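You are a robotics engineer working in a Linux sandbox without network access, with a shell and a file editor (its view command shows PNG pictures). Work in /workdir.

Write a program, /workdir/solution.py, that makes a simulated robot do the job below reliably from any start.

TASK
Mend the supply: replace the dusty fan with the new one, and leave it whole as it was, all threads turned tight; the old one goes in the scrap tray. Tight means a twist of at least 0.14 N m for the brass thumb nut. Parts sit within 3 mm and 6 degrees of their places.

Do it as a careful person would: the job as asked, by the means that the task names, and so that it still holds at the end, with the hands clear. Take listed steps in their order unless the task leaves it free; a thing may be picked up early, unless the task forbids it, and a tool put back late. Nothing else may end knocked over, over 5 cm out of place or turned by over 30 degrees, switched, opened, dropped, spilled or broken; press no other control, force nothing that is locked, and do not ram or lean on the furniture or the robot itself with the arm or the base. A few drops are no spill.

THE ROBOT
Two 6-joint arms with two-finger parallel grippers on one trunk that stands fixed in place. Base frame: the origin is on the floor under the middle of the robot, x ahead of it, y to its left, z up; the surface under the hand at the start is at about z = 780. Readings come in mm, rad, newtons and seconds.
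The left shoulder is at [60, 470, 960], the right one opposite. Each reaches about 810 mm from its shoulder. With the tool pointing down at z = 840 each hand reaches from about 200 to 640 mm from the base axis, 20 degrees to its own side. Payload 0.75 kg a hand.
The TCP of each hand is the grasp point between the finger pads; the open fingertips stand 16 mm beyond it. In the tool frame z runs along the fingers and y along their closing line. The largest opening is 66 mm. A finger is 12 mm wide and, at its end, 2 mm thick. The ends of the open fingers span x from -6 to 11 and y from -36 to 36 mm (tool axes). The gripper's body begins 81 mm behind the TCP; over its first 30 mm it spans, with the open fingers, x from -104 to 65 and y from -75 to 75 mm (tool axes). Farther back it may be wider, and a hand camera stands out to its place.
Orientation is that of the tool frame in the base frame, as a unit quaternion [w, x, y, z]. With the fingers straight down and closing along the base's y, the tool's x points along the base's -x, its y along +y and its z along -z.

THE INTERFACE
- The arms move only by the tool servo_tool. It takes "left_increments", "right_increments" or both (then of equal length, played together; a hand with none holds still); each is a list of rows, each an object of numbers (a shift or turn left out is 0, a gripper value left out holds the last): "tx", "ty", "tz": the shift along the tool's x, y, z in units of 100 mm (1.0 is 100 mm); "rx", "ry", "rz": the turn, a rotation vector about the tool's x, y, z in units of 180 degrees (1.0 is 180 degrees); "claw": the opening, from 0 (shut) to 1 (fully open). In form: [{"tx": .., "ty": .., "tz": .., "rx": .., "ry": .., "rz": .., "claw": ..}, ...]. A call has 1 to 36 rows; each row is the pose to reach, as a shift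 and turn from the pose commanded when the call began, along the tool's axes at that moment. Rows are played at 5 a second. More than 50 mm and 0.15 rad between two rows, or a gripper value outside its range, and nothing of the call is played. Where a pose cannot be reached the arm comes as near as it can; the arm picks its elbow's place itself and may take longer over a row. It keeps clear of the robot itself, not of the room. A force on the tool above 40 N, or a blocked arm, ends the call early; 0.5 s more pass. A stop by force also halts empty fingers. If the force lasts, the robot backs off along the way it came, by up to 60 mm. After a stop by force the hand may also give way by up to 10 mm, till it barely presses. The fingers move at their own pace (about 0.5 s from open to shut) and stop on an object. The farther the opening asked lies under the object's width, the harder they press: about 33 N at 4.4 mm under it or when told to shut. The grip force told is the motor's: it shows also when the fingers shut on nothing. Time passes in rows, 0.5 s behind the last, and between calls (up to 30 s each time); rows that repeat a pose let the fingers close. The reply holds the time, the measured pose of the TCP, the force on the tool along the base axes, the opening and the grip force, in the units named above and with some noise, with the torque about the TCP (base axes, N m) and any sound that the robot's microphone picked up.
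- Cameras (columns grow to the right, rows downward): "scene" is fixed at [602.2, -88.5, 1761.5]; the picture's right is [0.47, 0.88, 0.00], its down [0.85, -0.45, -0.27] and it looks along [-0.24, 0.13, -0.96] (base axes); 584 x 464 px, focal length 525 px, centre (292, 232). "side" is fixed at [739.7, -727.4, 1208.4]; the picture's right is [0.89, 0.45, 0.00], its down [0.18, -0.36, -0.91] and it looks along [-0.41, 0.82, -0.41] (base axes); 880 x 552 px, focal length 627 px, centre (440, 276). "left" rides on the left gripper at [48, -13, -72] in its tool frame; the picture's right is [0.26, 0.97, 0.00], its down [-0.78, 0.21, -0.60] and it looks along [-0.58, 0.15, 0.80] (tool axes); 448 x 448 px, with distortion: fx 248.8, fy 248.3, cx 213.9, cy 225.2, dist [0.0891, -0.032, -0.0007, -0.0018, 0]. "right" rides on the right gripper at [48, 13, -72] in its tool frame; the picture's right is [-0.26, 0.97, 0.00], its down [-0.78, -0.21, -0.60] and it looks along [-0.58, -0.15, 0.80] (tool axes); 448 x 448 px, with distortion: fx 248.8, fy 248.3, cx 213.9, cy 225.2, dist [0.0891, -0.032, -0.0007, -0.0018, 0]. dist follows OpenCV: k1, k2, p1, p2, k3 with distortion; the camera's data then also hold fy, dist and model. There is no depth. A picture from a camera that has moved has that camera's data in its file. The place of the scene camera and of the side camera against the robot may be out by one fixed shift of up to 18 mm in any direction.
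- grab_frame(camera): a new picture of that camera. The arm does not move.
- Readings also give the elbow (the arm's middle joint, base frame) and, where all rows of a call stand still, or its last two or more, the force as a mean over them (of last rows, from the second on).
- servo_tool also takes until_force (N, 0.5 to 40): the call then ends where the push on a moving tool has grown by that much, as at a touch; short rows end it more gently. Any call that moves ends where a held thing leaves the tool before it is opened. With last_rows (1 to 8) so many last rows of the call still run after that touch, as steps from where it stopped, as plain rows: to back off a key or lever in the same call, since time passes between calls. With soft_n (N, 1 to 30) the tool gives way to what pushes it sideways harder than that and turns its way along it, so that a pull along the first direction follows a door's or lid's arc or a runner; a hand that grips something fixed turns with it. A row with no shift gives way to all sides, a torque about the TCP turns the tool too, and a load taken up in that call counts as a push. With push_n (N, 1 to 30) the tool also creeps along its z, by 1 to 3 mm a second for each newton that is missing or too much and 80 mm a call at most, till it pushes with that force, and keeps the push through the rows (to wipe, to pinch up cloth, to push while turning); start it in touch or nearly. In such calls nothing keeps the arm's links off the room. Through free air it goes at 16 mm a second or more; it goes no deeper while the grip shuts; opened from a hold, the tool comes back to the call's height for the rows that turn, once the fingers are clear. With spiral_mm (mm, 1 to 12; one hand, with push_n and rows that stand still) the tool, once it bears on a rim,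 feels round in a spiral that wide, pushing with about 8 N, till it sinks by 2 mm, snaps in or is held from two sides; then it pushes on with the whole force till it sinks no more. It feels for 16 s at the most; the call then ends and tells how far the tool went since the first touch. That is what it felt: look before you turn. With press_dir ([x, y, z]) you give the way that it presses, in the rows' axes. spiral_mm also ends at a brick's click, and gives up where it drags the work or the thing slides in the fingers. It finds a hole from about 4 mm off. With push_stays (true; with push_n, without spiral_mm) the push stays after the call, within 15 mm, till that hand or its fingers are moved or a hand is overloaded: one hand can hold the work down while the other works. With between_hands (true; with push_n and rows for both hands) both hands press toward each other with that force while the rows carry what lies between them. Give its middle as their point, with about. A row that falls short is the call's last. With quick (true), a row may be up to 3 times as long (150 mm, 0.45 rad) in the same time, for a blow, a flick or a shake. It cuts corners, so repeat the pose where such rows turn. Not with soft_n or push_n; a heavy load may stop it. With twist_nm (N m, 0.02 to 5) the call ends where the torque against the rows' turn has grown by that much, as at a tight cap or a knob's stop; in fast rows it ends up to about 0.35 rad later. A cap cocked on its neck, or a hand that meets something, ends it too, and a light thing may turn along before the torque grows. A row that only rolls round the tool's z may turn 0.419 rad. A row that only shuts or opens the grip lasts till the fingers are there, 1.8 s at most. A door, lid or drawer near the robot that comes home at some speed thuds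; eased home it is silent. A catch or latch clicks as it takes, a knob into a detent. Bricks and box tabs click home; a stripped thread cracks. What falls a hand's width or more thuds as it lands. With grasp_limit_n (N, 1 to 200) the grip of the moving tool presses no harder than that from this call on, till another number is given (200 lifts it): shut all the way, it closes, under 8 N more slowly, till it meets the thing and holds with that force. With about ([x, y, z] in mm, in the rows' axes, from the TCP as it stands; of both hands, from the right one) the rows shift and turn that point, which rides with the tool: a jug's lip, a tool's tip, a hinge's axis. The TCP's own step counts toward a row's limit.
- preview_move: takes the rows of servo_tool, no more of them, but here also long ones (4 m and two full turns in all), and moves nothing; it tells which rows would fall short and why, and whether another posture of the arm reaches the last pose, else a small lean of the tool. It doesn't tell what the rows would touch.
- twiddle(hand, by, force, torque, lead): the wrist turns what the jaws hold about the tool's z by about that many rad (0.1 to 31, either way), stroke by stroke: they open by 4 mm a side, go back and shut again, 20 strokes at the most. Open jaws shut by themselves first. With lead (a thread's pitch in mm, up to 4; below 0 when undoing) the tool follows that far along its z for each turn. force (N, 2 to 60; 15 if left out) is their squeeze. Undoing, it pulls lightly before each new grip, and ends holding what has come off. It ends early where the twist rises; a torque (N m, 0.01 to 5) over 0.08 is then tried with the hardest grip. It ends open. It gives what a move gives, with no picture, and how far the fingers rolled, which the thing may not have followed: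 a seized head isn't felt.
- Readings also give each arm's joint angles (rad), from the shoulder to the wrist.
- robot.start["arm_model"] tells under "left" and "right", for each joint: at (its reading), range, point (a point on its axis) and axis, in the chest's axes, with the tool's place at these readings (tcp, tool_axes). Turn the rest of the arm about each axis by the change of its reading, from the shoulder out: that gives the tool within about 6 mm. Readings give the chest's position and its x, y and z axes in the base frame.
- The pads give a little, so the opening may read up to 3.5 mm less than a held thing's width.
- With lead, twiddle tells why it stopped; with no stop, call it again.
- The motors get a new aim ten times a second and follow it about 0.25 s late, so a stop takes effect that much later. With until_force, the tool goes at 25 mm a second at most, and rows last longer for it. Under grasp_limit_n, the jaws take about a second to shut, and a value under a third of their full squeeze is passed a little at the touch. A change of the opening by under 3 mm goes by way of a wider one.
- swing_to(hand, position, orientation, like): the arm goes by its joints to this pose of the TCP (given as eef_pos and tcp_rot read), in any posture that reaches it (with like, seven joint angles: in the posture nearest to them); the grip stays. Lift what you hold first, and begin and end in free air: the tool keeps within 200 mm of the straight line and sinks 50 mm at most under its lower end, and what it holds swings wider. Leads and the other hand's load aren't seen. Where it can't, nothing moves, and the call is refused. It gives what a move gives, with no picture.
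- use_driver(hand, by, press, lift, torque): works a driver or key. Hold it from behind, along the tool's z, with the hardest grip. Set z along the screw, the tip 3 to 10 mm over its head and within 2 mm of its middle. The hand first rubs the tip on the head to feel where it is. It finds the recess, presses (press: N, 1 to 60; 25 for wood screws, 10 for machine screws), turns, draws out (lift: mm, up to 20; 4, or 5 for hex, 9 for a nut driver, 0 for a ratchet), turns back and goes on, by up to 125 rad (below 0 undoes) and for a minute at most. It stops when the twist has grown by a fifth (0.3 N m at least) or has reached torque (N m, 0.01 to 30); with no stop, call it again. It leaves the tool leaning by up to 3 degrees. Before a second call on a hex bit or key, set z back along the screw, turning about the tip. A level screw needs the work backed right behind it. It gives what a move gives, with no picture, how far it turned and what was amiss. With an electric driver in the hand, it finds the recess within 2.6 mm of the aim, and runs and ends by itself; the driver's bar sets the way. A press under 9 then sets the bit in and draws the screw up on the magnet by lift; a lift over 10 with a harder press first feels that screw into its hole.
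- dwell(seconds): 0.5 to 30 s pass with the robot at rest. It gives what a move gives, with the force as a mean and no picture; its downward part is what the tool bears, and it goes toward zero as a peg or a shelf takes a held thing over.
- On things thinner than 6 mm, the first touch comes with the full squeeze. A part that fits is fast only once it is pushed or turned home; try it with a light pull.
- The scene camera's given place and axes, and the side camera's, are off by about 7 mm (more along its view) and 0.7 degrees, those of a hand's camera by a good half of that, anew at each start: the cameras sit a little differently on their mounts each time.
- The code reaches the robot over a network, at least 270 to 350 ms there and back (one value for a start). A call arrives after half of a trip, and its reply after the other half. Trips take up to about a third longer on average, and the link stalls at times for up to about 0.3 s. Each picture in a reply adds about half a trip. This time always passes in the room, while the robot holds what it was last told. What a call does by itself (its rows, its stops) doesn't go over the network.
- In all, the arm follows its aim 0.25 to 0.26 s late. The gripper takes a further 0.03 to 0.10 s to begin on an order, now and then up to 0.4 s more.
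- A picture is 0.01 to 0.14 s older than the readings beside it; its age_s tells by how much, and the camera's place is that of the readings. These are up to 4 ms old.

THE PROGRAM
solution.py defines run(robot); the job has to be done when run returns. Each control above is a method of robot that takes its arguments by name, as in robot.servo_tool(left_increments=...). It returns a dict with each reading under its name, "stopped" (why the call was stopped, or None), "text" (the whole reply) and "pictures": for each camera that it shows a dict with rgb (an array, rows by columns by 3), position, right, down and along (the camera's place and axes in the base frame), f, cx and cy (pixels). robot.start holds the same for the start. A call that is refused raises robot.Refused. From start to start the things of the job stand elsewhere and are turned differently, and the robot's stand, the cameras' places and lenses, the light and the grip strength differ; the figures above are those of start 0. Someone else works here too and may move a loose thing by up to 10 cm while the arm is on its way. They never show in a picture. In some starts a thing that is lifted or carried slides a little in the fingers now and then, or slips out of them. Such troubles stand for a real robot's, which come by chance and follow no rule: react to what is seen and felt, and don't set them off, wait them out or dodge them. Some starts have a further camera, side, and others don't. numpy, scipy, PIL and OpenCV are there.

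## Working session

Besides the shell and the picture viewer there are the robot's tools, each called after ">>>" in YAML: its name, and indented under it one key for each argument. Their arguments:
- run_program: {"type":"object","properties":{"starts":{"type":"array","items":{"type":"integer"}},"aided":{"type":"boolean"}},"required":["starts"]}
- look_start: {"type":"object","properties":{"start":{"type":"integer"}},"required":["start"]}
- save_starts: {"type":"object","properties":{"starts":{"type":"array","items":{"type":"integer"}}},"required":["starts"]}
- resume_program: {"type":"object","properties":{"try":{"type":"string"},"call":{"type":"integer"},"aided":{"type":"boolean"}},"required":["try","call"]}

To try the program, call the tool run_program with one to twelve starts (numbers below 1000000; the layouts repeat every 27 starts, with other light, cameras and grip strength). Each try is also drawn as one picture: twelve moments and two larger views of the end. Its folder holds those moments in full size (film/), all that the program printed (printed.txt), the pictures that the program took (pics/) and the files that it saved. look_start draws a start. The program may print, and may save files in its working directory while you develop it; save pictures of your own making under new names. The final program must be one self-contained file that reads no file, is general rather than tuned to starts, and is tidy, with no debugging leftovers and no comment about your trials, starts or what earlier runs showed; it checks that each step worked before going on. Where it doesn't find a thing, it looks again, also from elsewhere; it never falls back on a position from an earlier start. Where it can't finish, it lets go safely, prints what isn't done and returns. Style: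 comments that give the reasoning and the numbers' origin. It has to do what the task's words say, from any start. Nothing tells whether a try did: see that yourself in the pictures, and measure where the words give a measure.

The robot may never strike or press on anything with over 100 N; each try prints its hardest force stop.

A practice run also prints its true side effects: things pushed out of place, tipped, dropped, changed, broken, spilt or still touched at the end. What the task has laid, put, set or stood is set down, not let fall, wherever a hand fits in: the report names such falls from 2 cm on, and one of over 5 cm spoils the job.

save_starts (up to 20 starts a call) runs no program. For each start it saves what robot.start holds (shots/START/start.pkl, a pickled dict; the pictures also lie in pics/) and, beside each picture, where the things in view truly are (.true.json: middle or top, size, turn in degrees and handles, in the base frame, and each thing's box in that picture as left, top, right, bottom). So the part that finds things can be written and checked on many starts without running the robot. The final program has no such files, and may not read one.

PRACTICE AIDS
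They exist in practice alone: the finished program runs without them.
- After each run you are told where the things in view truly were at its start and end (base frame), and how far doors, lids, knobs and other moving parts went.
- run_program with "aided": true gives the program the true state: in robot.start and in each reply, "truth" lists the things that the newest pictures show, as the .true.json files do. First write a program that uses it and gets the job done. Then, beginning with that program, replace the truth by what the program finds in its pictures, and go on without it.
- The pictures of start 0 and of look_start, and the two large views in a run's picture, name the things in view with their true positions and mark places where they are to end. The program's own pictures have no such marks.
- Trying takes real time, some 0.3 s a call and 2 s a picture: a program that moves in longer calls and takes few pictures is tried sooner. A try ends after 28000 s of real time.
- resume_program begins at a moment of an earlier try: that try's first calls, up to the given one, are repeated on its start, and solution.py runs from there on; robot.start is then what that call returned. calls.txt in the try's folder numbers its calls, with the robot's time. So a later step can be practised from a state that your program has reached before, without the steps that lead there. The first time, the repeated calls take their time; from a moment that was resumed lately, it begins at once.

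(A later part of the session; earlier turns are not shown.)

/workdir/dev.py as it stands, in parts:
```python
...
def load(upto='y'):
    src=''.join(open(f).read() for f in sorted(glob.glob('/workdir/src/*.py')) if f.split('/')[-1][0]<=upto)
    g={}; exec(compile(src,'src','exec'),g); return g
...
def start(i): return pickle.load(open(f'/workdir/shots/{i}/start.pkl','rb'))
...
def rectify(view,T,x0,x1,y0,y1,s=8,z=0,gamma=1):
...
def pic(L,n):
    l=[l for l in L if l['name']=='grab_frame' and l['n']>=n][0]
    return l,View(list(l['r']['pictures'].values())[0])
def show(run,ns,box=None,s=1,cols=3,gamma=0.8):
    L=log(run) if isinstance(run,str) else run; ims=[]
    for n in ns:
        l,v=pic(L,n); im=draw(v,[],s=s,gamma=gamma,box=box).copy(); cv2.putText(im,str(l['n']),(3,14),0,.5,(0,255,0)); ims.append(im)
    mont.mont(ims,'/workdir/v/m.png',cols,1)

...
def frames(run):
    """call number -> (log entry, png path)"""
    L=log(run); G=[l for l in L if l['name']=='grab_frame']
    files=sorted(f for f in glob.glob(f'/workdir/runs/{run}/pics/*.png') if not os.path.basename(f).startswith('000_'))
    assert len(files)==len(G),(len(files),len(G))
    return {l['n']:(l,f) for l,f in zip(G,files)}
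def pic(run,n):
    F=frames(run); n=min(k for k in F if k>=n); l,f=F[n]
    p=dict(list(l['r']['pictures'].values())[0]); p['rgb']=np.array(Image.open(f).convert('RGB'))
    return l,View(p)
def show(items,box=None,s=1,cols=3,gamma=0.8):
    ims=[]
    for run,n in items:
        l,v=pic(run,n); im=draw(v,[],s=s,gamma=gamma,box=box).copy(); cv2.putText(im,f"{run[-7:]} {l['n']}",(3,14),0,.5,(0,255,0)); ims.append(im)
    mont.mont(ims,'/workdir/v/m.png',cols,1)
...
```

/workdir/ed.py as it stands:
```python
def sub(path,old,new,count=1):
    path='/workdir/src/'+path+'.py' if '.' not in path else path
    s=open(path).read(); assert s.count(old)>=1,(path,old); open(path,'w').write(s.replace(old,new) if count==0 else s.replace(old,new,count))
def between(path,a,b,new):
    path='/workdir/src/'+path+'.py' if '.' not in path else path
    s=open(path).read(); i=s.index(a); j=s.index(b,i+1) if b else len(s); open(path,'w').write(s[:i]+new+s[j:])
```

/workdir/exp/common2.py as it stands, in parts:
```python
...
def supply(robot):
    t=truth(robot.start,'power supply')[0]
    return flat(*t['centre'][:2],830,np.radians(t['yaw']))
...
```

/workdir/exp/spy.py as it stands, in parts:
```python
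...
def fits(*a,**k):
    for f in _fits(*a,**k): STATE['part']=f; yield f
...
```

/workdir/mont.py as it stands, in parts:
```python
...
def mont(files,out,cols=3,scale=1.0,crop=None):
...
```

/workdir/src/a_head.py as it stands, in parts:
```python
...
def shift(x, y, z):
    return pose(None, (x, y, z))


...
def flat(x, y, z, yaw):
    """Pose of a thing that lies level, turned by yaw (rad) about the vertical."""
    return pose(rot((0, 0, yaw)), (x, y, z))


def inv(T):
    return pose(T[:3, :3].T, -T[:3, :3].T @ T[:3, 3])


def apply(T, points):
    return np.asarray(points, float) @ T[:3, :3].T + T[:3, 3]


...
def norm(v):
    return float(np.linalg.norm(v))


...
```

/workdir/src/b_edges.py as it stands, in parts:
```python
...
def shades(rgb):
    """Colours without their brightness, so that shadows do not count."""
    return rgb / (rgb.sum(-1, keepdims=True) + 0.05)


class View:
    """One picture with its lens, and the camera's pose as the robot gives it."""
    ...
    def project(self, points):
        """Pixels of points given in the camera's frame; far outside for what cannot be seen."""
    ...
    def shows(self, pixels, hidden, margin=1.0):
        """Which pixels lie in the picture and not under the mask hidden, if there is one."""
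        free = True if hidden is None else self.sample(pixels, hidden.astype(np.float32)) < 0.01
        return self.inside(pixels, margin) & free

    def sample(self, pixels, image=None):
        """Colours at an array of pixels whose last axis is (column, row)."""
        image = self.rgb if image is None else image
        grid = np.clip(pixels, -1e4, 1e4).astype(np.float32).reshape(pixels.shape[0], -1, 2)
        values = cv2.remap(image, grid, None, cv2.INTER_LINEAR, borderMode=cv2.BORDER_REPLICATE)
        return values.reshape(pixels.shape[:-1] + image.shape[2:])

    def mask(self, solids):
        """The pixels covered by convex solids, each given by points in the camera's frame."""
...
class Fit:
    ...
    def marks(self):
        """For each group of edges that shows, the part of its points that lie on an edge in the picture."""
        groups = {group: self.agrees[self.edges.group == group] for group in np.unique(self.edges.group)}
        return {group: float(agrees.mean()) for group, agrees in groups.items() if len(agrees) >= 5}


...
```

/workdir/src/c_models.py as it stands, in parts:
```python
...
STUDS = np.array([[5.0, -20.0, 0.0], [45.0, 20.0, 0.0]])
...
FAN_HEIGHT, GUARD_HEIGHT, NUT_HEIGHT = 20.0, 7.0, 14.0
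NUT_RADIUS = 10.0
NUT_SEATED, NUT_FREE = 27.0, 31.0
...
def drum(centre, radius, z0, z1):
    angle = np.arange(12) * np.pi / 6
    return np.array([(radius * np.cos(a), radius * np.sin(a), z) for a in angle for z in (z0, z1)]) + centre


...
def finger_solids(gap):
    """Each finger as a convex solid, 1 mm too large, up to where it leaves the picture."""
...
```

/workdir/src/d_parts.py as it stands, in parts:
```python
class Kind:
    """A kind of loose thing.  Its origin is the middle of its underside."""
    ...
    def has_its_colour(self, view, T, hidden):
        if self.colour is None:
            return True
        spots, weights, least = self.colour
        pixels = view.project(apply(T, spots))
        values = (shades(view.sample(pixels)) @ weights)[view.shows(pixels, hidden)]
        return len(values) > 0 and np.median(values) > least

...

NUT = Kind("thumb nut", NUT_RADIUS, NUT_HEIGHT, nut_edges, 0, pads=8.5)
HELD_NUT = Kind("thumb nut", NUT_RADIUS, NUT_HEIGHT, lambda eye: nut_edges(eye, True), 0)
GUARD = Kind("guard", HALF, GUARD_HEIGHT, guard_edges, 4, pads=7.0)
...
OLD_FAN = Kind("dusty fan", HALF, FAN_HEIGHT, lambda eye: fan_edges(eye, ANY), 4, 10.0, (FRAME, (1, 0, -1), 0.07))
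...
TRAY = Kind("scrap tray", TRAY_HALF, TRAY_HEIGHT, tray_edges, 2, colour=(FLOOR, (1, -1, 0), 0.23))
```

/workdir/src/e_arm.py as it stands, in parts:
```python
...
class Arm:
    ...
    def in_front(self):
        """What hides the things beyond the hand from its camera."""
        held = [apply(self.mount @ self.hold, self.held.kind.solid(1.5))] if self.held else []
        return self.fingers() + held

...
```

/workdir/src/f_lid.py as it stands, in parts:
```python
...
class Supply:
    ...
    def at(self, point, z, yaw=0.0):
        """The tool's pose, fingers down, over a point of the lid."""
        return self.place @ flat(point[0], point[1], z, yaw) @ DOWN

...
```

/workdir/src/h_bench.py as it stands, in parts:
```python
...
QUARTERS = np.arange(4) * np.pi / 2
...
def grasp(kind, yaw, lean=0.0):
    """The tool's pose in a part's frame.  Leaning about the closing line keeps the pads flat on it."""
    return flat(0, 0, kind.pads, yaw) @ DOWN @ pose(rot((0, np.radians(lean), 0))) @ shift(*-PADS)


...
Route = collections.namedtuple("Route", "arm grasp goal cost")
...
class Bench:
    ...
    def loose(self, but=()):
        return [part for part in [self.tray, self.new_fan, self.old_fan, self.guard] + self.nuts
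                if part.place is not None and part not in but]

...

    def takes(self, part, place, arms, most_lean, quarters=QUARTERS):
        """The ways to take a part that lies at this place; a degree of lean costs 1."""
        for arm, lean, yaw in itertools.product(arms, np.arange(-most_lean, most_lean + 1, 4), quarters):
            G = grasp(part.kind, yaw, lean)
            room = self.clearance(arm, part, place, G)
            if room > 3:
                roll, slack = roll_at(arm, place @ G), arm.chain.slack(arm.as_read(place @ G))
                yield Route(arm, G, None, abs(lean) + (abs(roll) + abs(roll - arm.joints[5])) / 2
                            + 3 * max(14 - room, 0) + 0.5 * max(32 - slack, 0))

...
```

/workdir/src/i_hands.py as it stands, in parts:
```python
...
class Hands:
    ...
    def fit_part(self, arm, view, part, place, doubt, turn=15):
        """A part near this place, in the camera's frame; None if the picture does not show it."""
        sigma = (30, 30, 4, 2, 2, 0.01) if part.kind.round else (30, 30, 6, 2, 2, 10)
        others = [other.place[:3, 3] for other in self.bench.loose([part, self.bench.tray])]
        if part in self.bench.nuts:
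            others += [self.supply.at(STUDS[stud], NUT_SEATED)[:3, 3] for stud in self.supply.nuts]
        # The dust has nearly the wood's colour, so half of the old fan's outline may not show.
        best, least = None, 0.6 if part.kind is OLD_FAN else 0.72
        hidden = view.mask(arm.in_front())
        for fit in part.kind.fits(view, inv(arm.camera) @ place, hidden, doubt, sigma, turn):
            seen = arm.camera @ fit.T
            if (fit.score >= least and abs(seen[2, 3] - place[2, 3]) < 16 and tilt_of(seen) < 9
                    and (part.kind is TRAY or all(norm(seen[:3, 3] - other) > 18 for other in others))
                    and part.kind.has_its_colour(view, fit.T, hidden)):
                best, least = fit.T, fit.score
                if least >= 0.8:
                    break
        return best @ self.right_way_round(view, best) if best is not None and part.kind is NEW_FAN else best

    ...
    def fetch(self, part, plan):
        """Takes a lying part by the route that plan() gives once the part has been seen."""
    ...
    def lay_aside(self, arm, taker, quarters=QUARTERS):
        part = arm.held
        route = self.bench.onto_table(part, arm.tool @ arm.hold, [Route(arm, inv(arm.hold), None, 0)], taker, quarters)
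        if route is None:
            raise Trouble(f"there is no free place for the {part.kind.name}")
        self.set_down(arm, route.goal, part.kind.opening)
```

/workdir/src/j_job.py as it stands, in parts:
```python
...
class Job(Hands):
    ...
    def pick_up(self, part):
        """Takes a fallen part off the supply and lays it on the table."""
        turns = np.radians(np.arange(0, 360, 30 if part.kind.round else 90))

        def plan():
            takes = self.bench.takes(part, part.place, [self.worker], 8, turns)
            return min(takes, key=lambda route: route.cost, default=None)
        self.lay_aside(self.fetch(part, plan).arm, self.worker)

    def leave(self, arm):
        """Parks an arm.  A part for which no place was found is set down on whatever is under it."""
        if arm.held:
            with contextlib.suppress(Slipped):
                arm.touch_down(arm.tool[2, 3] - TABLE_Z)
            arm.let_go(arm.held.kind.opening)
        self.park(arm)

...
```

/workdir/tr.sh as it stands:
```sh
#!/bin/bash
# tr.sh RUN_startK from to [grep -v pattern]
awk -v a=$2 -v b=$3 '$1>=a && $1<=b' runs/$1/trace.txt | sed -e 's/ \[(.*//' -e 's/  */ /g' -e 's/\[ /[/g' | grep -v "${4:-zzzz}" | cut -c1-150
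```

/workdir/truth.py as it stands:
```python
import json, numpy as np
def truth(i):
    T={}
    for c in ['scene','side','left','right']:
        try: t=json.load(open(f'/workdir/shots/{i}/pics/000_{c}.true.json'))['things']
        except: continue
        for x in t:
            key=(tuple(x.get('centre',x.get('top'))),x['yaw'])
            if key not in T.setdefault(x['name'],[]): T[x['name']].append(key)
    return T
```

```bash
cd /workdir && for s in 120 122 127; do echo == $s; grep -n "mount\b.*new fan\|xx see_part the new\|part new fan\|xx find" runs/022_start$s/trace.txt | head -12 | cut -c1-190; done; grep -h DROP runs/022_start*/trace.txt | cut -c1-220
```

```text
== 120
269: 209  415.1  mount  new fan
277: 214  426.2          part new fan 0.83 at [ 346.9 -100.2  780. ] -53 tcp [ -2.1   7.6 134.5] err [-1.4 -0.6  2.4] [('w fan', [353.0, -91.0, 790.0], -50.0, 0)]
281: 217  431.6        part new fan 0.99 at [353.4 -97.7 780. ] -53 tcp [-2.5 -6.2 85.4] err [-2.  -1.7 -0.7] [('w fan', [353.0, -91.0, 790.0], -50.0, 0)]
284: 219  435.2          xx see_part the new fan is not to be seen
288: 219  435.2    xx mount the new fan is not to be seen
295: 223  448.0  mount  new fan
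303: 227  459.5          part new fan 0.87 at [ 337.3 -164.1  780. ] -59 tcp [-49.3  47.8 131.6] err [-2.9 -2.  -0.8] [('w fan', [340.0, -159.0, 790.0], -56.0, 0)]
308: 232  470.2        part new fan 0.98 at [ 340.6 -164.2  780. ] -59 tcp [-1.6 -2.3 85.2] err [-2.5 -2.3 -1.3] [('w fan', [340.0, -159.0, 790.0], -56.0, 0)]
312: 234  473.8          part new fan 0.99 at [ 340.8 -164.   780. ] -59 tcp [-1.1  0.2 49.6] err [-2.  -2.1 -1.5] [('w fan', [340.0, -159.0, 790.0], -56.0, 0)]
315: 236  476.7          part new fan 0.97 at [ 341.  -164.3  780. ] -60 tcp [-0.1 -1.2 23.8] err [-2.1 -2.  -1.6] [('w fan', [340.0, -159.0, 790.0], -56.0, 0)]
318: 238  478.9          part new fan 1.00 at [ 340.9 -164.5  780. ] -59 tcp [-0.6  0.6 22.3] err [-1.9 -1.9 -1.5] [('w fan', [340.0, -159.0, 790.0], -56.0, 0)]
321: 240  481.0          part new fan 0.99 at [ 340.9 -164.2  780. ] -59 tcp [-0.9  0.  19.8] err [-2.  -1.9 -1.4] [('w fan', [340.0, -159.0, 790.0], -56.0, 0)]
== 122
271: 218  437.0  mount  new fan
279: 224  452.1          xx see_part the new fan is not to be seen
282: 228  461.9          xx see_part the new fan is not to be seen
284: 230  464.7          xx see_part the new fan is not to be seen
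286: 232  467.9          xx see_part the new fan is not to be seen
288: 235  474.0          xx see_part the new fan is not to be seen
290: 238  481.6          xx see_part the new fan is not to be seen
292: 241  487.6          xx see_part the new fan is not to be seen
294: 244  493.7          xx see_part the new fan is not to be seen
296: 247  499.9          xx see_part the new fan is not to be seen
298: 250  507.7          xx see_part the new fan is not to be seen
300: 253  513.8          xx see_part the new fan is not to be seen
== 127
99:  91  172.8        xx find the thumb nut is not to be seen
334: 271  499.7  mount  new fan
343: 276  514.3          part new fan 0.96 at [468.9 172.7 780. ] -138 tcp [ -0.7  13.3 133.8] err [ 0.3 -0.1  4. ] [('w fan', [477.0, 167.0, 790.0], -139.0, 0)]
347: 279  519.3        part new fan 0.92 at [476.6 169.3 780. ] -137 tcp [ 4.4 -7.2 85.8] err [-0.2  0.3 -0. ] [('w fan', [477.0, 167.0, 790.0], -139.0, 0)]
350: 281  522.7          xx see_part the new fan is not to be seen
354: 281  522.7    xx mount the new fan is not to be seen
361: 285  535.1  mount  new fan
369: 289  545.8          part new fan 1.00 at [417.8 190.9 780. ] -142 tcp [-34.   52.5 129.2] err [-1.6  0.3 -0.1] [('w fan', [419.0, 191.0, 790.0], -144.0, 0)]
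374: 293  553.6        part new fan 0.91 at [417.8 192.6 780. ] -142 tcp [ 0.   1.9 87.7] err [-0.6  0.4  0.1] [('w fan', [419.0, 191.0, 790.0], -144.0, 0)]
378: 295  557.1          part new fan 0.96 at [419. 193. 780.] -142 tcp [ 1.4 -0.1 48.5] err [-0.3  0.3 -0.4] [('w fan', [419.0, 191.0, 790.0], -144.0, 0)]
381: 297  560.0          part new fan 0.96 at [419.4 193.4 780. ] -142 tcp [ 0.   1.5 23.2] err [-0.1  0.4 -0.5] [('w fan', [419.0, 191.0, 790.0], -144.0, 0)]
384: 299  562.2          part new fan 0.97 at [419.3 193.4 780. ] -142 tcp [ 0.2  1.  21. ] err [-0.   0.4 -0.6] [('w fan', [419.0, 191.0, 790.0], -144.0, 0)]
  44   96.5    DROP thumb nut 5 [((18.0, -0.0, 34.0), 0), ((41.0, 23.0, 34.0), 0)]
 472  861.1      DROP thumb nut 5 [((25.0, -6.0, 37.0), 90), ((43.0, 21.0, 34.0), 0)]
 154  309.9    DROP dusty fan 25 [((-0.0, 17.0, 10.0), 0)]
 415  769.0      DROP thumb nut 10 [((-55.0, -111.0, -43.0), 0), ((2.0, -8.0, 34.0), 0)]
 169  323.6    DROP dusty fan 25 [((39.0, 117.0, -40.0), 180)]
 115  250.0  DROP guard 5 [((20.0, 1.0, 23.0), 0)]
 249  489.0    DROP new fan 10 [((-64.0, 110.0, -40.0), 0)]
 149  303.3    DROP dusty fan 10 [((146.0, -97.0, -40.0), 0)]
 367  695.5      DROP thumb nut 25 [((-13.0, -37.0, 7.0), 0), ((42.0, -114.0, -43.0), 0)]
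  44   95.3    DROP thumb nut 5 [((-33.0, -26.0, 7.0), 180), ((39.0, 15.0, 34.0), 0)]
  73  143.5    DROP thumb nut 10 [((3.0, -21.0, 34.0), 0), ((25.0, 7.0, 37.0), 90)]
 155  318.4  DROP guard 25 [((9.0, 18.0, 23.0), 0)]
 118  247.2  DROP guard 25 [((113.0, -6.0, -47.0), 0)]
 379  681.5      DROP thumb nut 15 [((13.0, -5.0, 34.0), 0), ((52.0, -110.0, -43.0), 0)]
 123  267.4  DROP guard 10 [((34.0, -9.0, 23.0), 0)]
  47   99.4    DROP thumb nut 5 [((4.0, -18.0, 34.0), 0), ((65.0, 142.0, -40.0), 90)]
  56  108.3    DROP thumb nut 15 [((6.0, -20.0, 34.0), 0), ((47.0, 3.0, 34.0), 0)]
 447  794.2      DROP thumb nut 15 [((7.0, -56.0, -40.0), 90), ((140.0, 16.0, -43.0), 0)]
```

```bash
cd /workdir && ./tr.sh 022_start122 70 232 "tap\|correct\|aligned\|rolled" | awk 'NR<26 || NR>120' | cut -c1-130 | tail -75
```

```text
 73 143.5 DROP thumb nut 10
 74 146.3 xx take_off_nut the thumb nut slipped out of the right hand
 74 146.3 clear_hands 
 74 146.3 put_away R
 75 147.8 xx put_away the thumb nut slipped out of the right hand
 76 150.3 recover R thumb nut [440.3 -57.2 897.9]
 76 150.3 visit_supply R 66.0
 78 156.2 move r [418. -39. 922.] miss [-0.3 -0. -4.7 -0.2 0.2 0.1] slack 18 lead [-42 -11]
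 79 156.2 lid 0.94 tcp [10.8 1. 87.2] tilt 0.9 at [412. -30.] -68 err [-1.3 0.8 -1. ]
 80 156.2 lid 0.94 tcp [10.8 1. 87.3] tilt 0.9 at [412. -30.] -68 err [-1.2 0.8 -1. ]
 80 156.2 nut height None {0: 27.0} 0.29
 80 156.2 find R thumb nut [440.3 -57.2 930. ]
 81 159.4 move r [440. -57. 930.] miss [1.7 -2.5 0.4 0. -0. -0. ] slack 16 lead [-42 -11]
 82 159.4 xx see_part the thumb nut is not to be seen
 83 163.0 move r [440. -57. 945.] miss [-0.8 -0.2 0.7 0.2 -0.1 0.2] slack 12 lead [-41 -10]
 84 163.0 xx see_part the thumb nut is not to be seen
 85 166.1 move r [510. -57. 945.] miss [0.4 -0.1 0.3 9.8 -10.7 0.1] slack 13 lead [-41 -10]
 86 166.1 xx see_part the thumb nut is not to be seen
 88 171.8 move r [440. 13. 945.] miss [-0.6 0.8 0.9 12.2 -9.6 -0. ] slack 13 lead [-41 -9]
 89 171.8 xx see_part the thumb nut is not to be seen
 91 177.5 move r [370. -57. 945.] miss [0.6 -0.2 2.1 0.2 -0.2 -0.1] slack 54 lead [-38 -7]
 92 177.5 xx see_part the thumb nut is not to be seen
 94 184.9 move r [440. -127. 945.] miss [-1.7 1.6 1.7 0.2 0.2 0. ] slack 57 lead [-37 -6]
 95 184.9 xx see_part the thumb nut is not to be seen
 97 190.5 move r [590. -57. 945.] miss [-0.9 -0.2 -1.1 19.3 -24.8 -0.1] slack 14 lead [-38 -7]
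 194 393.9 held 0.82 1 [0.9 0.1 19.1] axis [0. -0.4] gap 48.8
 194 393.9 on lid [24.2 -0.39 15.21] rot [0. -0.1 -0. ]
 195 397.3 move r [421. -52. 878.] miss [-0.2 0.4 -2. 0.1 -0. 0.1] slack 37 lead [-39 -7]
 196 397.3 lid 0.99 tcp [24.7 0.4 46.1] tilt 0.4 at [411. -29.] -68 err [-1. 0.4 -1.2]
 196 397.3 held 0.83 1 [0.9 0. 19.2] axis [-0.1 -0.4] gap 48.8
 196 397.3 on lid [24.73 -0.46 26.9 ] rot [0. 0. 0.1]
 197 401.0 move r [422. -52. 892.] miss [-0. -0.1 -1.4 -0.2 0.1 -0. ] slack 33 lead [-39 -7]
 198 401.0 lid 0.99 tcp [24.8 1.1 60.8] tilt 0.4 at [411. -29.] -68 err [-1. 0.6 -1.2]
 198 401.0 held 0.84 1 [0.8 0. 19.2] axis [0. -0.3] gap 48.8
 198 401.0 on lid [24.89 0.16 41.62] rot [-0.1 -0.1 0.1]
 198 401.0 drop_in_tray R
 198 401.0 find R scrap tray [390.4 -242.3 898.2]
 199 403.8 move r [422. -52. 920.] miss [-1.2 1. 0.4 -0.1 -0. 0.2] slack 25 lead [-39 -7]
 201 409.0 move r [390. -242. 920.] miss [0.6 0.4 4.8 0.4 -0.6 -0. ] slack 171 lead [-32 -2]
 202 411.0 move r [390. -242. 898.] miss [0.1 0.1 0.1 -0.1 0. -0. ] slack 178 lead [-32 -1]
 203 411.0 part scrap tray 0.97 at [391.1 -241.1 780. ] 51 tcp [-1.2 -0.2 118.8] err [-0.5 0.2 -1.2]
 203 411.0 find R scrap tray [390.4 -240.7 898.2]
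 204 413.5 move r [390. -242. 920.] miss [0.2 0.7 1. 0.2 -0.2 0.3] slack 170 lead [-31 0]
 205 415.4 move r [390. -241. 920.] miss [0.3 0.1 -2.3 -0.2 0.2 0.1] slack 170 lead [-34 -5]
 206 417.4 move r [390. -241. 898.] miss [0.2 0.2 -0.2 -0.2 0.1 -0.1] slack 177 lead [-35 -5]
 207 417.4 part scrap tray 1.00 at [390.8 -241.7 780. ] 51 tcp [0.8 1. 118.2] err [-0.2 0.1 -1.2]
 207 417.4 set_down R [390.8 -241.7 784. ] 59.0
 208 419.8 move r [391. -240. 920.] miss [0.3 -0.4 2.1 0.2 -0.3 0. ] slack 170 lead [-32 -3]
 209 421.5 move r [390. -241. 920.] miss [1.2 -0.7 -0.8 -0.3 -0. -0.3] slack 170 lead [-33 -4]
 210 424.0 move r [390. -241. 848.] miss [1.1 0.4 2.2 0.2 0.2 0.4] slack 190 lead [-31 -2]
 211 424.0 held 0.96 1 [1. 0.1 19.2] axis [-0.1 -0.4] gap 48.8
 212 427.9 move r [390. -241. 810.] miss [1.7 0.6 0.4 0.1 -0.1 0.2] slack 197 lead [-31 -2]
 217 437.0 move r [389. -243. 842.] miss [0.5 0.1 0.6 0. -0.3 0.1] slack 191 lead [-30 -1]
 218 437.0 part dusty fan 0.93 at [390.3 -243.1 784. ] 51 tcp [0. 0.8 58. ] err [-1. 0.3 -1.5]
 218 437.0 mount new fan
 218 437.0 make_ready new fan 8.0 
 218 437.0 fetch new fan 
 218 437.0 find L new fan [446.4 186.3 915. ]
 219 441.1 move r [390. -242. 920.] miss [-0.3 0. 0.5 0. 0. 0. ] slack 169 lead [-30 -1]
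 221 446.6 move r [320. -446. 1010.] miss [1.1 -1. 4.8 -0. -1.1 -0.2] slack 238 lead [-22 5]
 222 450.4 move l [446. 186. 920.] miss [-1.8 0.7 -5.2 0.4 0.7 0. ] slack 101 lead [-28 0]
 223 452.1 move l [446. 186. 915.] miss [0.8 -0.1 -2. -0.1 -0.1 -0. ] slack 102 lead [-32 -3]
 224 452.1 xx see_part the new fan is not to be seen
 225 457.3 move l [320. 447. 1010.] miss [-0.3 1.6 3.8 0.3 -0.8 0.6] slack 244 lead [-24 3]
 227 461.9 move l [446. 187. 945.] miss [-2.3 -1.4 -2.9 0.2 0.5 0. ] slack 93 lead [-27 -1]
 228 461.9 xx see_part the new fan is not to be seen
 229 464.7 move l [446. 187. 945.] miss [0.6 -0.5 -2.2 0. 0. 0. ] slack 93 lead [-30 -3]
 230 464.7 xx see_part the new fan is not to be seen
 231 467.9 move l [516. 187. 945.] miss [-0.3 1. 0.2 0. 0. 0.2] slack 39 lead [-29 -3]
 232 467.9 xx see_part the new fan is not to be seen
```

```bash
cd /workdir && python3 -c "
from dev import *
show([('022_start122',n) for n in (224,228,230,232,235,238)],s=1,cols=3)"
```

```text
(no output)
```

View /workdir/v/m.png

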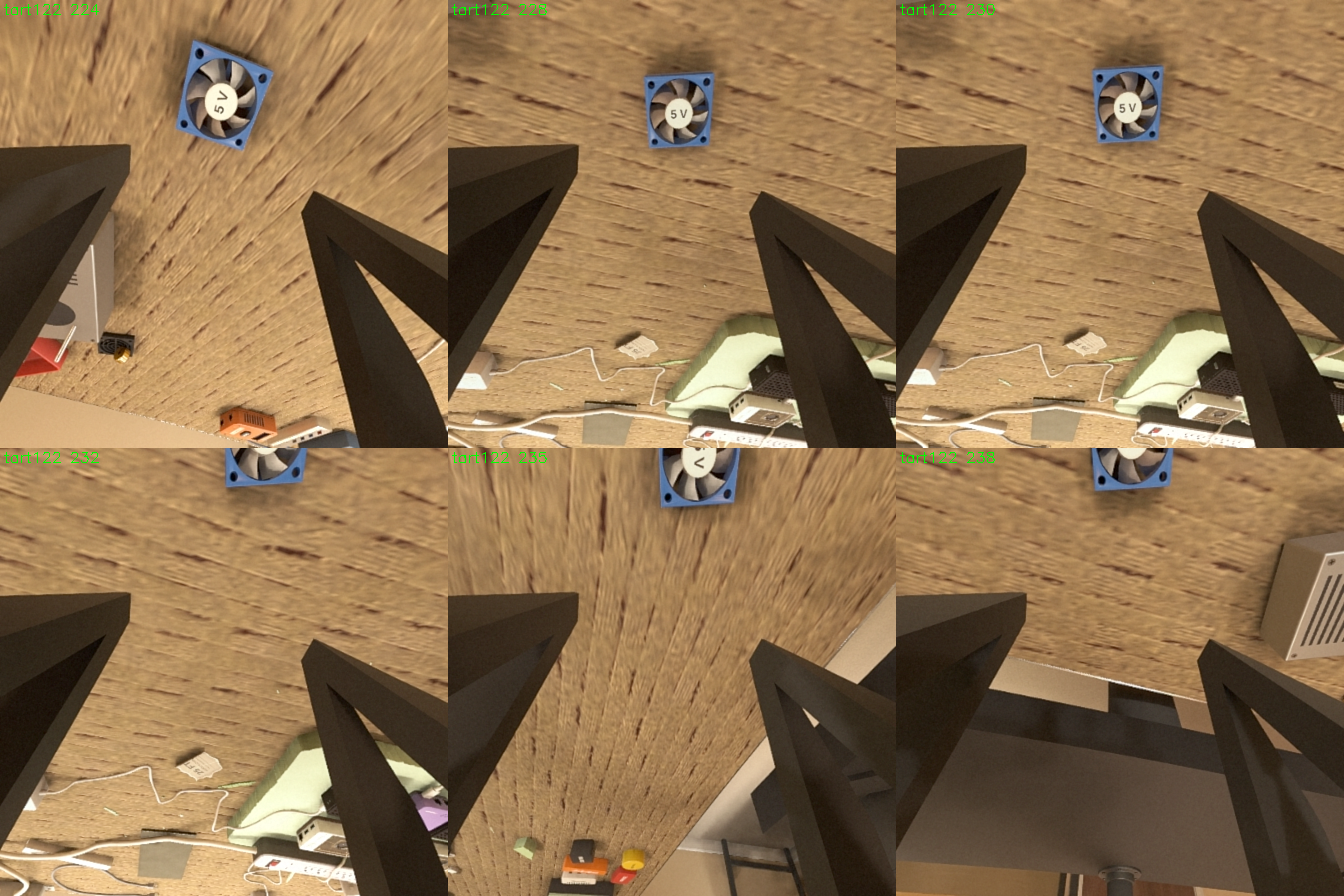

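```bash
cd /workdir && grep -n "part thumb\|find_on_supply\|pick_up\|xx \(fetch\|find\|pick\)" runs/022_start122/trace.txt | head -12 | cut -c1-220; for s in 126 121 116 117 120 124 127; do echo == $s;  grep -n "DROP\|part thumb\|find_on_supply\|pick_up\|xx \(fetch\|find\|pick\)" runs/022_start$s/trace.txt | grep -A4 "DROP thumb" | sed -e 's/  */ /g' | cut -c1-200; done
```

```text
112: 101  200.7        part thumb nut 0.28 at [443.6 205.2 780. ] -153 tcp [ 55.6  98.  168.7] err [0. 0. 0.] [('b nut', [395.0, -39.0, 864.0], -66.0, 0), ('b nut', [429.0, -49.0, 867.0], 59.0, 90)]
181: 152  318.7        part thumb nut 1.00 at [ 299.5 -132.4  780. ] -147 tcp [-0.2 -0.5 60.1] err [-0.1  0.1 -1.9] [('b nut', [297.0, -130.0, 787.0], 10.0, 0), ('b nut', [428.0, -49.0, 867.0], 59.0, 90)]
318: 277  575.3          xx find the new fan is not to be seen
319: 277  575.3        xx fetch the new fan is not to be seen
374: 338  721.5          xx find the new fan is not to be seen
375: 338  721.5        xx fetch the new fan is not to be seen
430: 399  866.4          xx find the new fan is not to be seen
431: 399  866.4        xx fetch the new fan is not to be seen
486: 460 1010.8          xx find the new fan is not to be seen
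487: 460 1010.8        xx fetch the new fan is not to be seen
542: 521 1155.1          xx find the new fan is not to be seen
543: 521 1155.1        xx fetch the new fan is not to be seen
== 126
57: 47 99.4 DROP thumb nut 5 [((4.0, -18.0, 34.0), 0), ((65.0, 142.0, -40.0), 90)]
89: 81 162.9 xx find the thumb nut is not to be seen
90: 81 162.9 find_on_supply thumb nut
94: 85 167.3 part thumb nut 0.41 at [ 378.5 -193.9 830. ] -24 tcp [ -1.7 27.3 106.8] err [-1.2 -3.3 -0.1] [('b nut', [375.0, -180.0, 864.0], -23.0, 0), ('b nut', [496.0, -59.0, 790.0], 66.0, 90)]
98: 88 174.1 pick_up thumb nut
== 121
54: 44 95.3 DROP thumb nut 5 [((-33.0, -26.0, 7.0), 180), ((39.0, 15.0, 34.0), 0)]
89: 80 169.8 xx find the thumb nut is not to be seen
90: 80 169.8 find_on_supply thumb nut
93: 83 173.0 part thumb nut 0.68 at [320.5 -69.1 865. ] -119 tcp [-6.4 -0.9 73.8] err [ 0.9 -1.6 -1.8] [('b nut', [323.0, -12.0, 837.0], -6.0, 180), ('b nut', [324.0, -95.0, 864.0], -119.0, 0)]
97: 86 179.0 pick_up thumb nut
== 116
54: 44 96.5 DROP thumb nut 5 [((18.0, -0.0, 34.0), 0), ((41.0, 23.0, 34.0), 0)]
89: 80 173.6 xx find the thumb nut is not to be seen
90: 80 173.6 find_on_supply thumb nut
92: 82 177.0 part thumb nut 0.82 at [463.5 -89.3 857. ] -114 tcp [-9.1 3.9 81.2] err [-3.4 -4.6 0.9] [('b nut', [466.0, -88.0, 864.0], -40.0, 0), ('b nut', [478.0, -119.0, 864.0], -112.0, 0)]
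96: 85 182.6 pick_up thumb nut
--
692: 472 861.1 DROP thumb nut 5 [((25.0, -6.0, 37.0), 90), ((43.0, 21.0, 34.0), 0)]
728: 508 938.2 xx find the thumb nut is not to be seen
729: 508 938.2 find_on_supply thumb nut
746: 527 963.0 xx find_on_supply the thumb nut is not to be seen
781: 561 1043.5 xx find the thumb nut is not to be seen
== 117
549: 415 769.0 DROP thumb nut 10 [((-55.0, -111.0, -43.0), 0), ((2.0, -8.0, 34.0), 0)]
582: 449 831.6 xx find the thumb nut is not to be seen
583: 449 831.6 find_on_supply thumb nut
585: 451 835.0 part thumb nut 0.92 at [412.2 125.3 857. ] -104 tcp [ 5.7 7.9 82.1] err [-0.9 -1.4 0.9] [('b nut', [412.0, 128.0, 864.0], 63.0, 0), ('b nut', [325.0, 208.0, 787.0], -33.0, 0)]
589: 454 841.1 pick_up thumb nut
== 120
517: 367 695.5 DROP thumb nut 25 [((-13.0, -37.0, 7.0), 0), ((42.0, -114.0, -43.0), 0)]
545: 398 754.3 xx find the thumb nut is not to be seen
546: 398 754.3 find_on_supply thumb nut
550: 402 758.3 part thumb nut 1.00 at [418.9 121. 830. ] -134 tcp [ 26.9 36.8 104.8] err [-0.7 -1.6 -0.1] [('b nut', [418.0, 120.0, 837.0], 120.0, 0), ('b nut', [325.0, 135.0, 787.0], -56.0, 0)]
554: 405 765.4 pick_up thumb nut
== 124
535: 379 681.5 DROP thumb nut 15 [((13.0, -5.0, 34.0), 0), ((52.0, -110.0, -43.0), 0)]
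569: 414 750.5 xx find the thumb nut is not to be seen
570: 414 750.5 find_on_supply thumb nut
573: 418 762.0 part thumb nut 0.95 at [432.4 77.1 857. ] -170 tcp [ 3.3 8.4 80.3] err [-0.4 -0.3 -1.2] [('b nut', [430.0, 74.0, 864.0], 87.0, 0), ('b nut', [373.0, 171.0, 787.0], -97.0, 0)]
577: 421 767.5 pick_up thumb nut
== 127
66: 56 108.3 DROP thumb nut 15 [((6.0, -20.0, 34.0), 0), ((47.0, 3.0, 34.0), 0)]
99: 91 172.8 xx find the thumb nut is not to be seen
100: 91 172.8 find_on_supply thumb nut
102: 93 176.2 part thumb nut 0.93 at [ 464.8 -148.6 857. ] -58 tcp [-36.3 -0.7 84.2] err [-0.4 -1.6 1. ] [('b nut', [426.0, -123.0, 864.0], -57.0, 0), ('b nut', [467.0, -146.0, 864.0], 20.0, 0)]
106: 96 181.8 pick_up thumb nut
--
619: 447 794.2 DROP thumb nut 15 [((7.0, -56.0, -40.0), 90), ((140.0, 16.0, -43.0), 0)]
635: 458 811.8 part thumb nut 0.35 at [ 491.6 -132.8 780. ] -157 tcp [ 71.8 -29.3 163.7] err [-0.6 -1. -0.2] [('b nut', [394.0, -143.0, 790.0], 130.0, 90), ('b nut', [525.0, -218.0, 787.0], 20.0, 0)]
666: 491 876.2 xx find the thumb nut is not to be seen
667: 491 876.2 xx fetch the thumb nut is not to be seen
700: 524 941.6 xx find the thumb nut is not to be seen
```

```bash
cd /workdir && cat > t81.py <<'E'
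from dev import *
from multiprocessing import Pool
A=np.arange(12)*np.pi/6
TOP=np.array([(r*np.cos(a),r*np.sin(a),14) for r in (4.5,7.5) for a in A])
def stats(v,T,hidden):
    px=v.project(apply(T,TOP)); c=v.sample(px)[v.shows(px,hidden)]
    if not len(c): return None
    s=shades(c); return np.r_[np.median(s,0),np.median(c,0)]
def job(run):
    out=[]
    try: F=frames(run)
    except Exception as e: return out
    for n,(l,f) in F.items():
        for k in l.get('fits',[]):
            if k['kind']=='thumb nut' and k['score']>=.72:
                l,v=pic(run,n); hidden=v.mask([apply(k['mount'],s) for s in finger_solids(k['gap'])])
                s=stats(v,k['T'],hidden)
                if s is not None: out.append((run,n,k['score'],norm(k['T'][:3,3]),s))
    return out
if __name__=='__main__':
    runs=[d.split('/')[-1] for d in sorted(glob.glob('runs/01[349]_*')+glob.glob('runs/022_*'))]
    R=sum(Pool(8).map(job,runs),[]); pickle.dump(R,open('/tmp/nutcol.pkl','wb'))
    S=np.array([r[4] for r in R]); print(len(R))
    for name,x in (('r-b',S[:,0]-S[:,2]),('g-b',S[:,1]-S[:,2]),('r-g',S[:,0]-S[:,1]),('R',S[:,3]),('B',S[:,5])): print(name,np.percentile(x,[0,1,5,25,50,75,95,100]))
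    import matplotlib; matplotlib.use('Agg'); import matplotlib.pyplot as p
    p.figure(figsize=(8,5)); p.scatter(S[:,3],S[:,1]-S[:,2],s=6,c=[r[3] for r in R]); p.xlabel('R'); p.ylabel('g-b'); p.colorbar(); p.savefig('v/m.png',dpi=80)
E
nproc; python3 t81.py
```

```text
2
659
r-b [0.   0.   0.06 0.39 0.43 0.47 0.51 0.58]
g-b [0.   0.   0.06 0.23 0.24 0.25 0.27 0.29]
r-g [-0.   -0.    0.01  0.16  0.19  0.22  0.25  0.31]
R [0.24 0.26 0.33 0.47 0.63 0.83 1.   1.  ]
B [0.01 0.02 0.03 0.07 0.12 0.18 0.79 1.  ]Traceback (most recent call last):
  File "/workdir/t81.py", line 25, in <module>
    import matplotlib; matplotlib.use('Agg'); import matplotlib.pyplot as p
    ^^^^^^^^^^^^^^^^^
ModuleNotFoundError: No module named 'matplotlib'
```

```bash
cd /workdir && python3 - <<'E'
from dev import *
R=pickle.load(open('/tmp/nutcol.pkl','rb'))
low=[r for r in R if r[4][1]-r[4][2]<0.17]
print(len(low)); print(sorted((round(float(r[4][1]-r[4][2]),2),round(float(r[4][3]),2),round(float(r[4][4]),2)) for r in low))
ims=[]
for r in low[::2][:24]:
    l,v=pic(r[0],r[1]); k=[k for k in l['fits'] if k['kind']=='thumb nut'][0]
    ims.append(rectify(v,k['T'],-16,16,-16,16,s=5,z=14))
mont.mont(ims,'v/m.png',8,1)
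E
```

```text
60
[(0.0, 0.98, 0.97), (0.0, 1.0, 1.0), (0.0, 1.0, 1.0), (0.0, 1.0, 1.0), (0.0, 1.0, 1.0), (0.0, 1.0, 1.0), (0.0, 1.0, 1.0), (0.0, 1.0, 1.0), (0.01, 0.96, 0.91), (0.01, 0.99, 0.99), (0.01, 1.0, 0.97), (0.01, 1.0, 1.0), (0.01, 1.0, 1.0), (0.01, 1.0, 1.0), (0.02, 0.99, 0.98), (0.02, 1.0, 0.96), (0.02, 1.0, 1.0), (0.02, 1.0, 1.0), (0.02, 1.0, 1.0), (0.03, 0.92, 0.9), (0.03, 0.94, 0.93), (0.03, 0.97, 0.95), (0.03, 0.99, 0.97), (0.03, 1.0, 0.98), (0.03, 1.0, 1.0), (0.04, 0.87, 0.86), (0.04, 0.91, 0.89), (0.04, 0.94, 0.92), (0.04, 0.97, 0.93), (0.05, 0.97, 0.95), (0.05, 0.97, 0.95), (0.05, 0.98, 0.97), (0.05, 1.0, 1.0), (0.06, 0.93, 0.93), (0.06, 0.94, 0.95), (0.06, 1.0, 0.99), (0.07, 0.27, 0.22), (0.07, 1.0, 1.0), (0.07, 1.0, 1.0), (0.08, 0.97, 0.94), (0.08, 1.0, 0.98), (0.08, 1.0, 0.99), (0.08, 1.0, 1.0), (0.1, 0.95, 0.89), (0.1, 0.95, 0.94), (0.1, 1.0, 0.97), (0.1, 1.0, 0.99), (0.1, 1.0, 0.99), (0.11, 1.0, 0.9), (0.11, 1.0, 0.99), (0.12, 1.0, 0.99), (0.12, 1.0, 0.99), (0.13, 0.91, 0.79), (0.13, 0.95, 0.89), (0.15, 1.0, 1.0), (0.16, 0.95, 0.84), (0.16, 0.96, 0.76), (0.16, 0.98, 0.78), (0.16, 0.98, 0.79), (0.16, 1.0, 0.84)]
```

View /workdir/v/m.png

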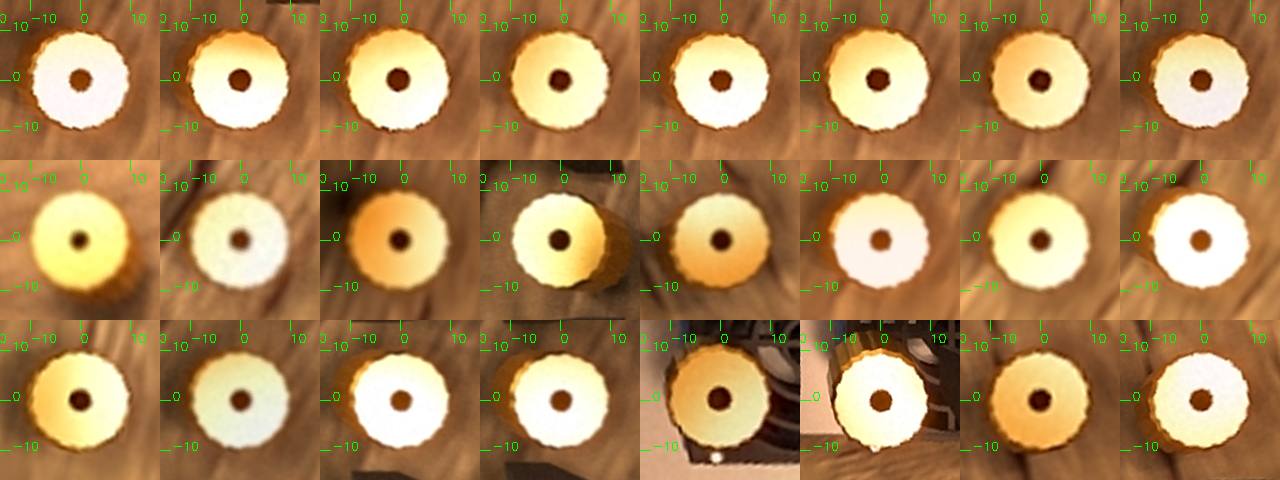

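```bash
cd /workdir && for s in 123 125; do grep -A200 DROP runs/022_start$s/trace.txt | grep "part guard\|find_on\|pick_up\|sits\|xx f" | head -8 | sed -e 's/  */ /g' | cut -c1-200; done; python3 -c "
from dev import *
show([('022_start123',n) for n in (160,205)]+[('022_start125',n) for n in (128,175)]+[('022_start118',n) for n in (176,180)],s=1,cols=3)"
```

```text
 160 326.1 sits False 0.32 [-2.31 -2.73 -6.03 0.75 0.62 6.61]
 188 396.4 xx find the guard is not to be seen
 188 396.4 find_on_supply guard
 190 401.7 part guard 0.92 at [392.9 -44.7 850. ] -15 tcp [ 4.7 -19.6 91.2] err [-1.9 -1.3 1.1] [('guard', [396.0, -46.0, 853.0], -18.0, 0)]
 193 407.6 pick_up guard
 196 416.5 part guard 0.88 at [394.5 -44.4 850. ] -15 tcp [ -0.9 0.5 129.5] err [-2.5 -1.5 0.8] [('guard', [396.0, -46.0, 853.0], -18.0, 0)]
 198 418.7 part guard 0.88 at [394.6 -44.4 850. ] -15 tcp [ -0.3 0.4 130.8] err [-2.1 -1.5 0.7] [('guard', [396.0, -46.0, 853.0], -18.0, 0)]
 200 421.1 part guard 0.87 at [394.5 -44.9 850. ] -15 tcp [ 1.2 -0.3 133.7] err [-1.5 -1.6 0.6] [('guard', [396.0, -46.0, 853.0], -18.0, 0)]
 129 277.6 sits False 0.89 [ 8.36 -10.89 0.4 -0. -0.03 -3.35]
 156 337.6 xx find the guard is not to be seen
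 156 337.6 find_on_supply guard
 158 341.8 part guard 0.87 at [ 462.8 -135.3 850. ] -140 tcp [-22.1 9.4 89. ] err [-2.5 -2.5 1.8] [('guard', [465.0, -137.0, 853.0], -139.0, 0)]
 161 347.8 pick_up guard
 164 353.5 part guard 0.86 at [ 461.6 -135.2 850. ] -140 tcp [ -0.4 1.2 132.1] err [-2.1 -2. 2.1] [('guard', [465.0, -137.0, 853.0], -139.0, 0)]
 166 355.9 part guard 0.86 at [ 462.1 -135.6 850. ] -140 tcp [ 0.6 -0.9 129.2] err [-2.4 -2.3 2. ] [('guard', [465.0, -137.0, 853.0], -139.0, 0)]
 168 358.1 part guard 0.85 at [ 462.1 -135.7 850. ] -140 tcp [ 0.5 -0.9 132.4] err [-2.5 -2.3 2. ] [('guard', [465.0, -137.0, 853.0], -139.0, 0)]
```

View /workdir/v/m.png

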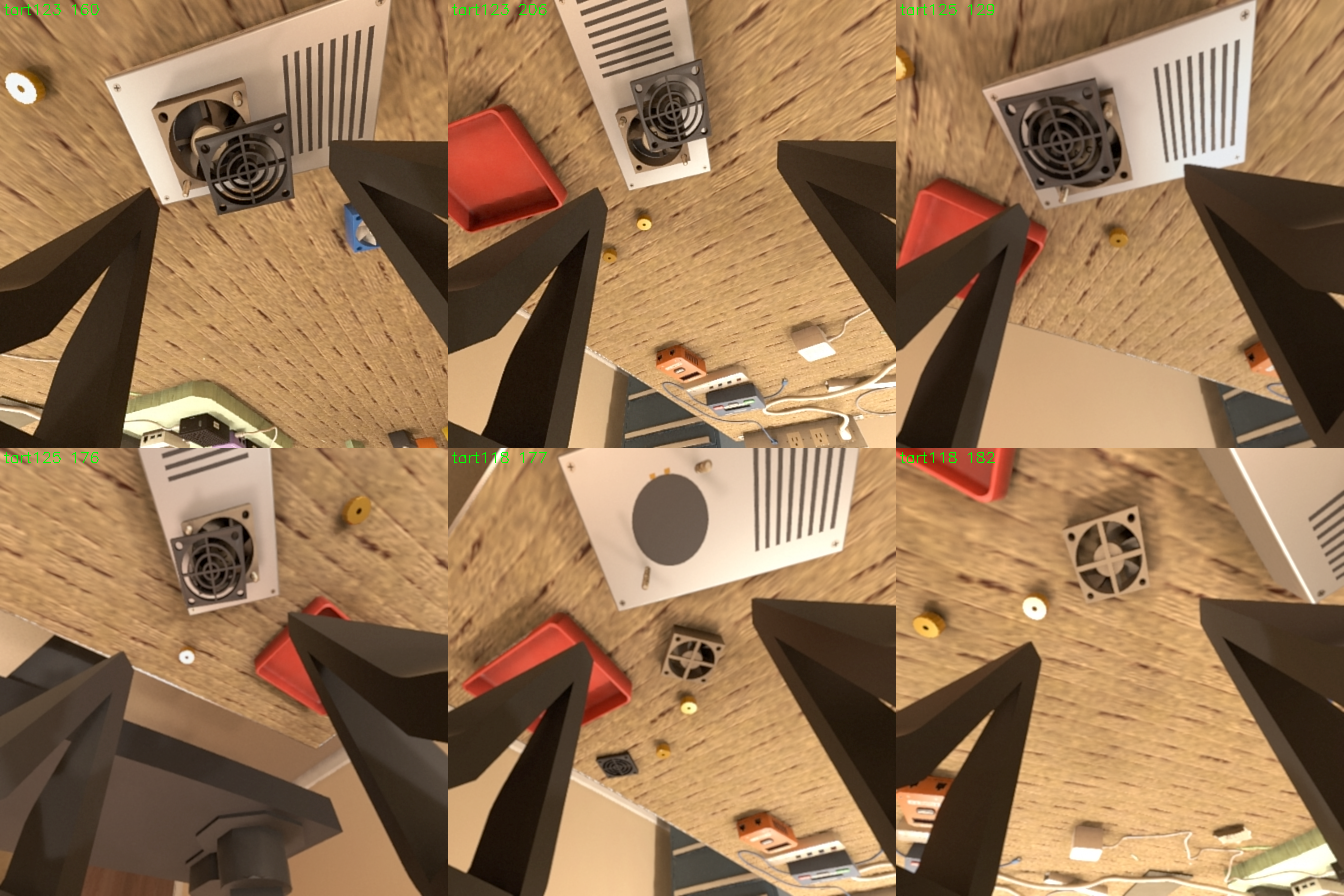

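```bash
cd /workdir && python3 - <<'E'
from ed import *
sub('h_bench','''    def takes(self, part, place, arms, most_lean, quarters=QUARTERS):
        """The ways to take a part that lies at this place; a degree of lean costs 1."""
        for arm, lean, yaw in itertools.product(arms, np.arange(-most_lean, most_lean + 1, 4), quarters):
            G = grasp(part.kind, yaw, lean)
''','''    def takes(self, part, place, arms, most_lean, quarters=QUARTERS, offsets=(0,)):
        """The ways to take a part that lies at this place; a degree of lean costs 1, and so does
        a mm by which the pads stand off the middle of its side."""
        leans = np.arange(-most_lean, most_lean + 1, 4)
        for arm, lean, yaw, offset in itertools.product(arms, leans, quarters, offsets):
            G = grasp(part.kind, yaw, lean) @ shift(offset, 0, 0)
''')
sub('h_bench','yield Route(arm, G, None, abs(lean) + (abs(roll)','yield Route(arm, G, None, abs(lean) + abs(offset) + (abs(roll)')
between('j_job','''        turns = np.radians(np.arange(0, 360, 30 if''','''    def leave(''','''        # A stud may stand in a finger's way: a nut can be taken in any turn, the others off their middle.
        ways = (np.radians(np.arange(0, 360, 30)), (0,)) if part.kind.round else (QUARTERS, (0, 8, -8, 14, -14))

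        def plan():
            takes = self.bench.takes(part, part.place, [self.worker], 8, *ways)
            return min(takes, key=lambda route: route.cost, default=None)
        self.lay_aside(self.fetch(part, plan).arm, self.worker)

''')
between('i_hands','''        others = [other.place[:3, 3]''','''        # The dust has''','''        # No thing lies within the outline of another: a fan's hub looks much like a nut.
        others = [(other.place, other.kind.half[0] + 4) for other in self.bench.loose([part, self.bench.tray])]
        if part in self.bench.nuts:
            others += [(self.supply.at(STUDS[stud], NUT_SEATED), NUT_RADIUS + 4) for stud in self.supply.nuts]
''')
sub('i_hands','''                    and (part.kind is TRAY or all(norm(seen[:3, 3] - other) > 18 for other in others))
                    and part.kind.has_its_colour(view, fit.T, hidden)):''','''                    and (part.kind is TRAY or all(norm((seen - T)[:3, 3]) > far for T, far in others))
                    and (may_glint or part.kind.has_its_colour(view, fit.T, hidden))):''')
sub('i_hands','''        hidden = view.mask(arm.in_front())
        for fit in part''','''        # From some sides a nut glints white, so only a wide search insists on its colour.
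        may_glint = part.kind.round and doubt < 50
        hidden = view.mask(arm.in_front())
        for fit in part''')
sub('d_parts','''NUT = Kind("thumb nut", NUT_RADIUS, NUT_HEIGHT, nut_edges, 0, pads=8.5)
''','''# Green less blue is about 0.24 on brass and 0.12 at most on the wood.
NUT = Kind("thumb nut", NUT_RADIUS, NUT_HEIGHT, nut_edges, 0, 8.5, (drum(0, 6, NUT_HEIGHT, NUT_HEIGHT), (0, 1, -1), 0.16))
''')
E
cat > t82.py <<'E'
from dev import *
# wood g-b, upside-down old fan
for run,n in [('022_start118',182),('022_start118',177)]:
    l,v=pic(run,n); t=[t for t in l['r']['truth'] if 'dusty' in t['name']][0]
    guess=inv(v.given)@flat(*t['centre'][:2],780,np.radians(t['yaw']+20))
    F=list(OLD_FAN.fits(v,guess,None,45,(30,30,6,2,2,10),45))
    for f in sorted(F,key=lambda f:-f.score)[:2]: print(run,n,round(f.score,2),{str(k):round(x,2) for k,x in f.marks().items()},(inv(guess)@f.T)[:3,3].round())
G=[]
for i in range(40):
    v=View(start(i)['pictures']['left']); s=shades(cv2.blur(v.rgb,(7,7))[5:140:4,::4].reshape(-1,3)); G.append(np.median(s[:,1]-s[:,2]))
print(np.sort(G))
E
python3 t82.py
```

```text
022_start118 182 0.81 {'holes': 0.92, 'label': 0.75, 'outline': 0.96} [ 2.  1. -1.]
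022_start118 182 0.81 {'holes': 0.91, 'label': 0.75, 'outline': 0.96} [ 2.  1. -1.]
022_start118 177 0.59 {'holes': 0.92, 'label': 0.46, 'outline': 0.76} [-5.  2.  1.]
022_start118 177 0.59 {'holes': 0.94, 'label': 0.46, 'outline': 0.72} [-5.  2.  1.]
[0.11 0.11 0.12 0.12 0.12 0.12 0.12 0.12 0.12 0.12 0.12 0.12 0.12 0.13 0.13 0.13 0.13 0.13 0.13 0.13 0.13 0.13 0.13 0.13 0.13 0.13 0.13 0.13 0.13 0.13 0.13 0.13 0.13 0.13 0.13 0.14 0.14 0.14 0.14
 0.14]
```

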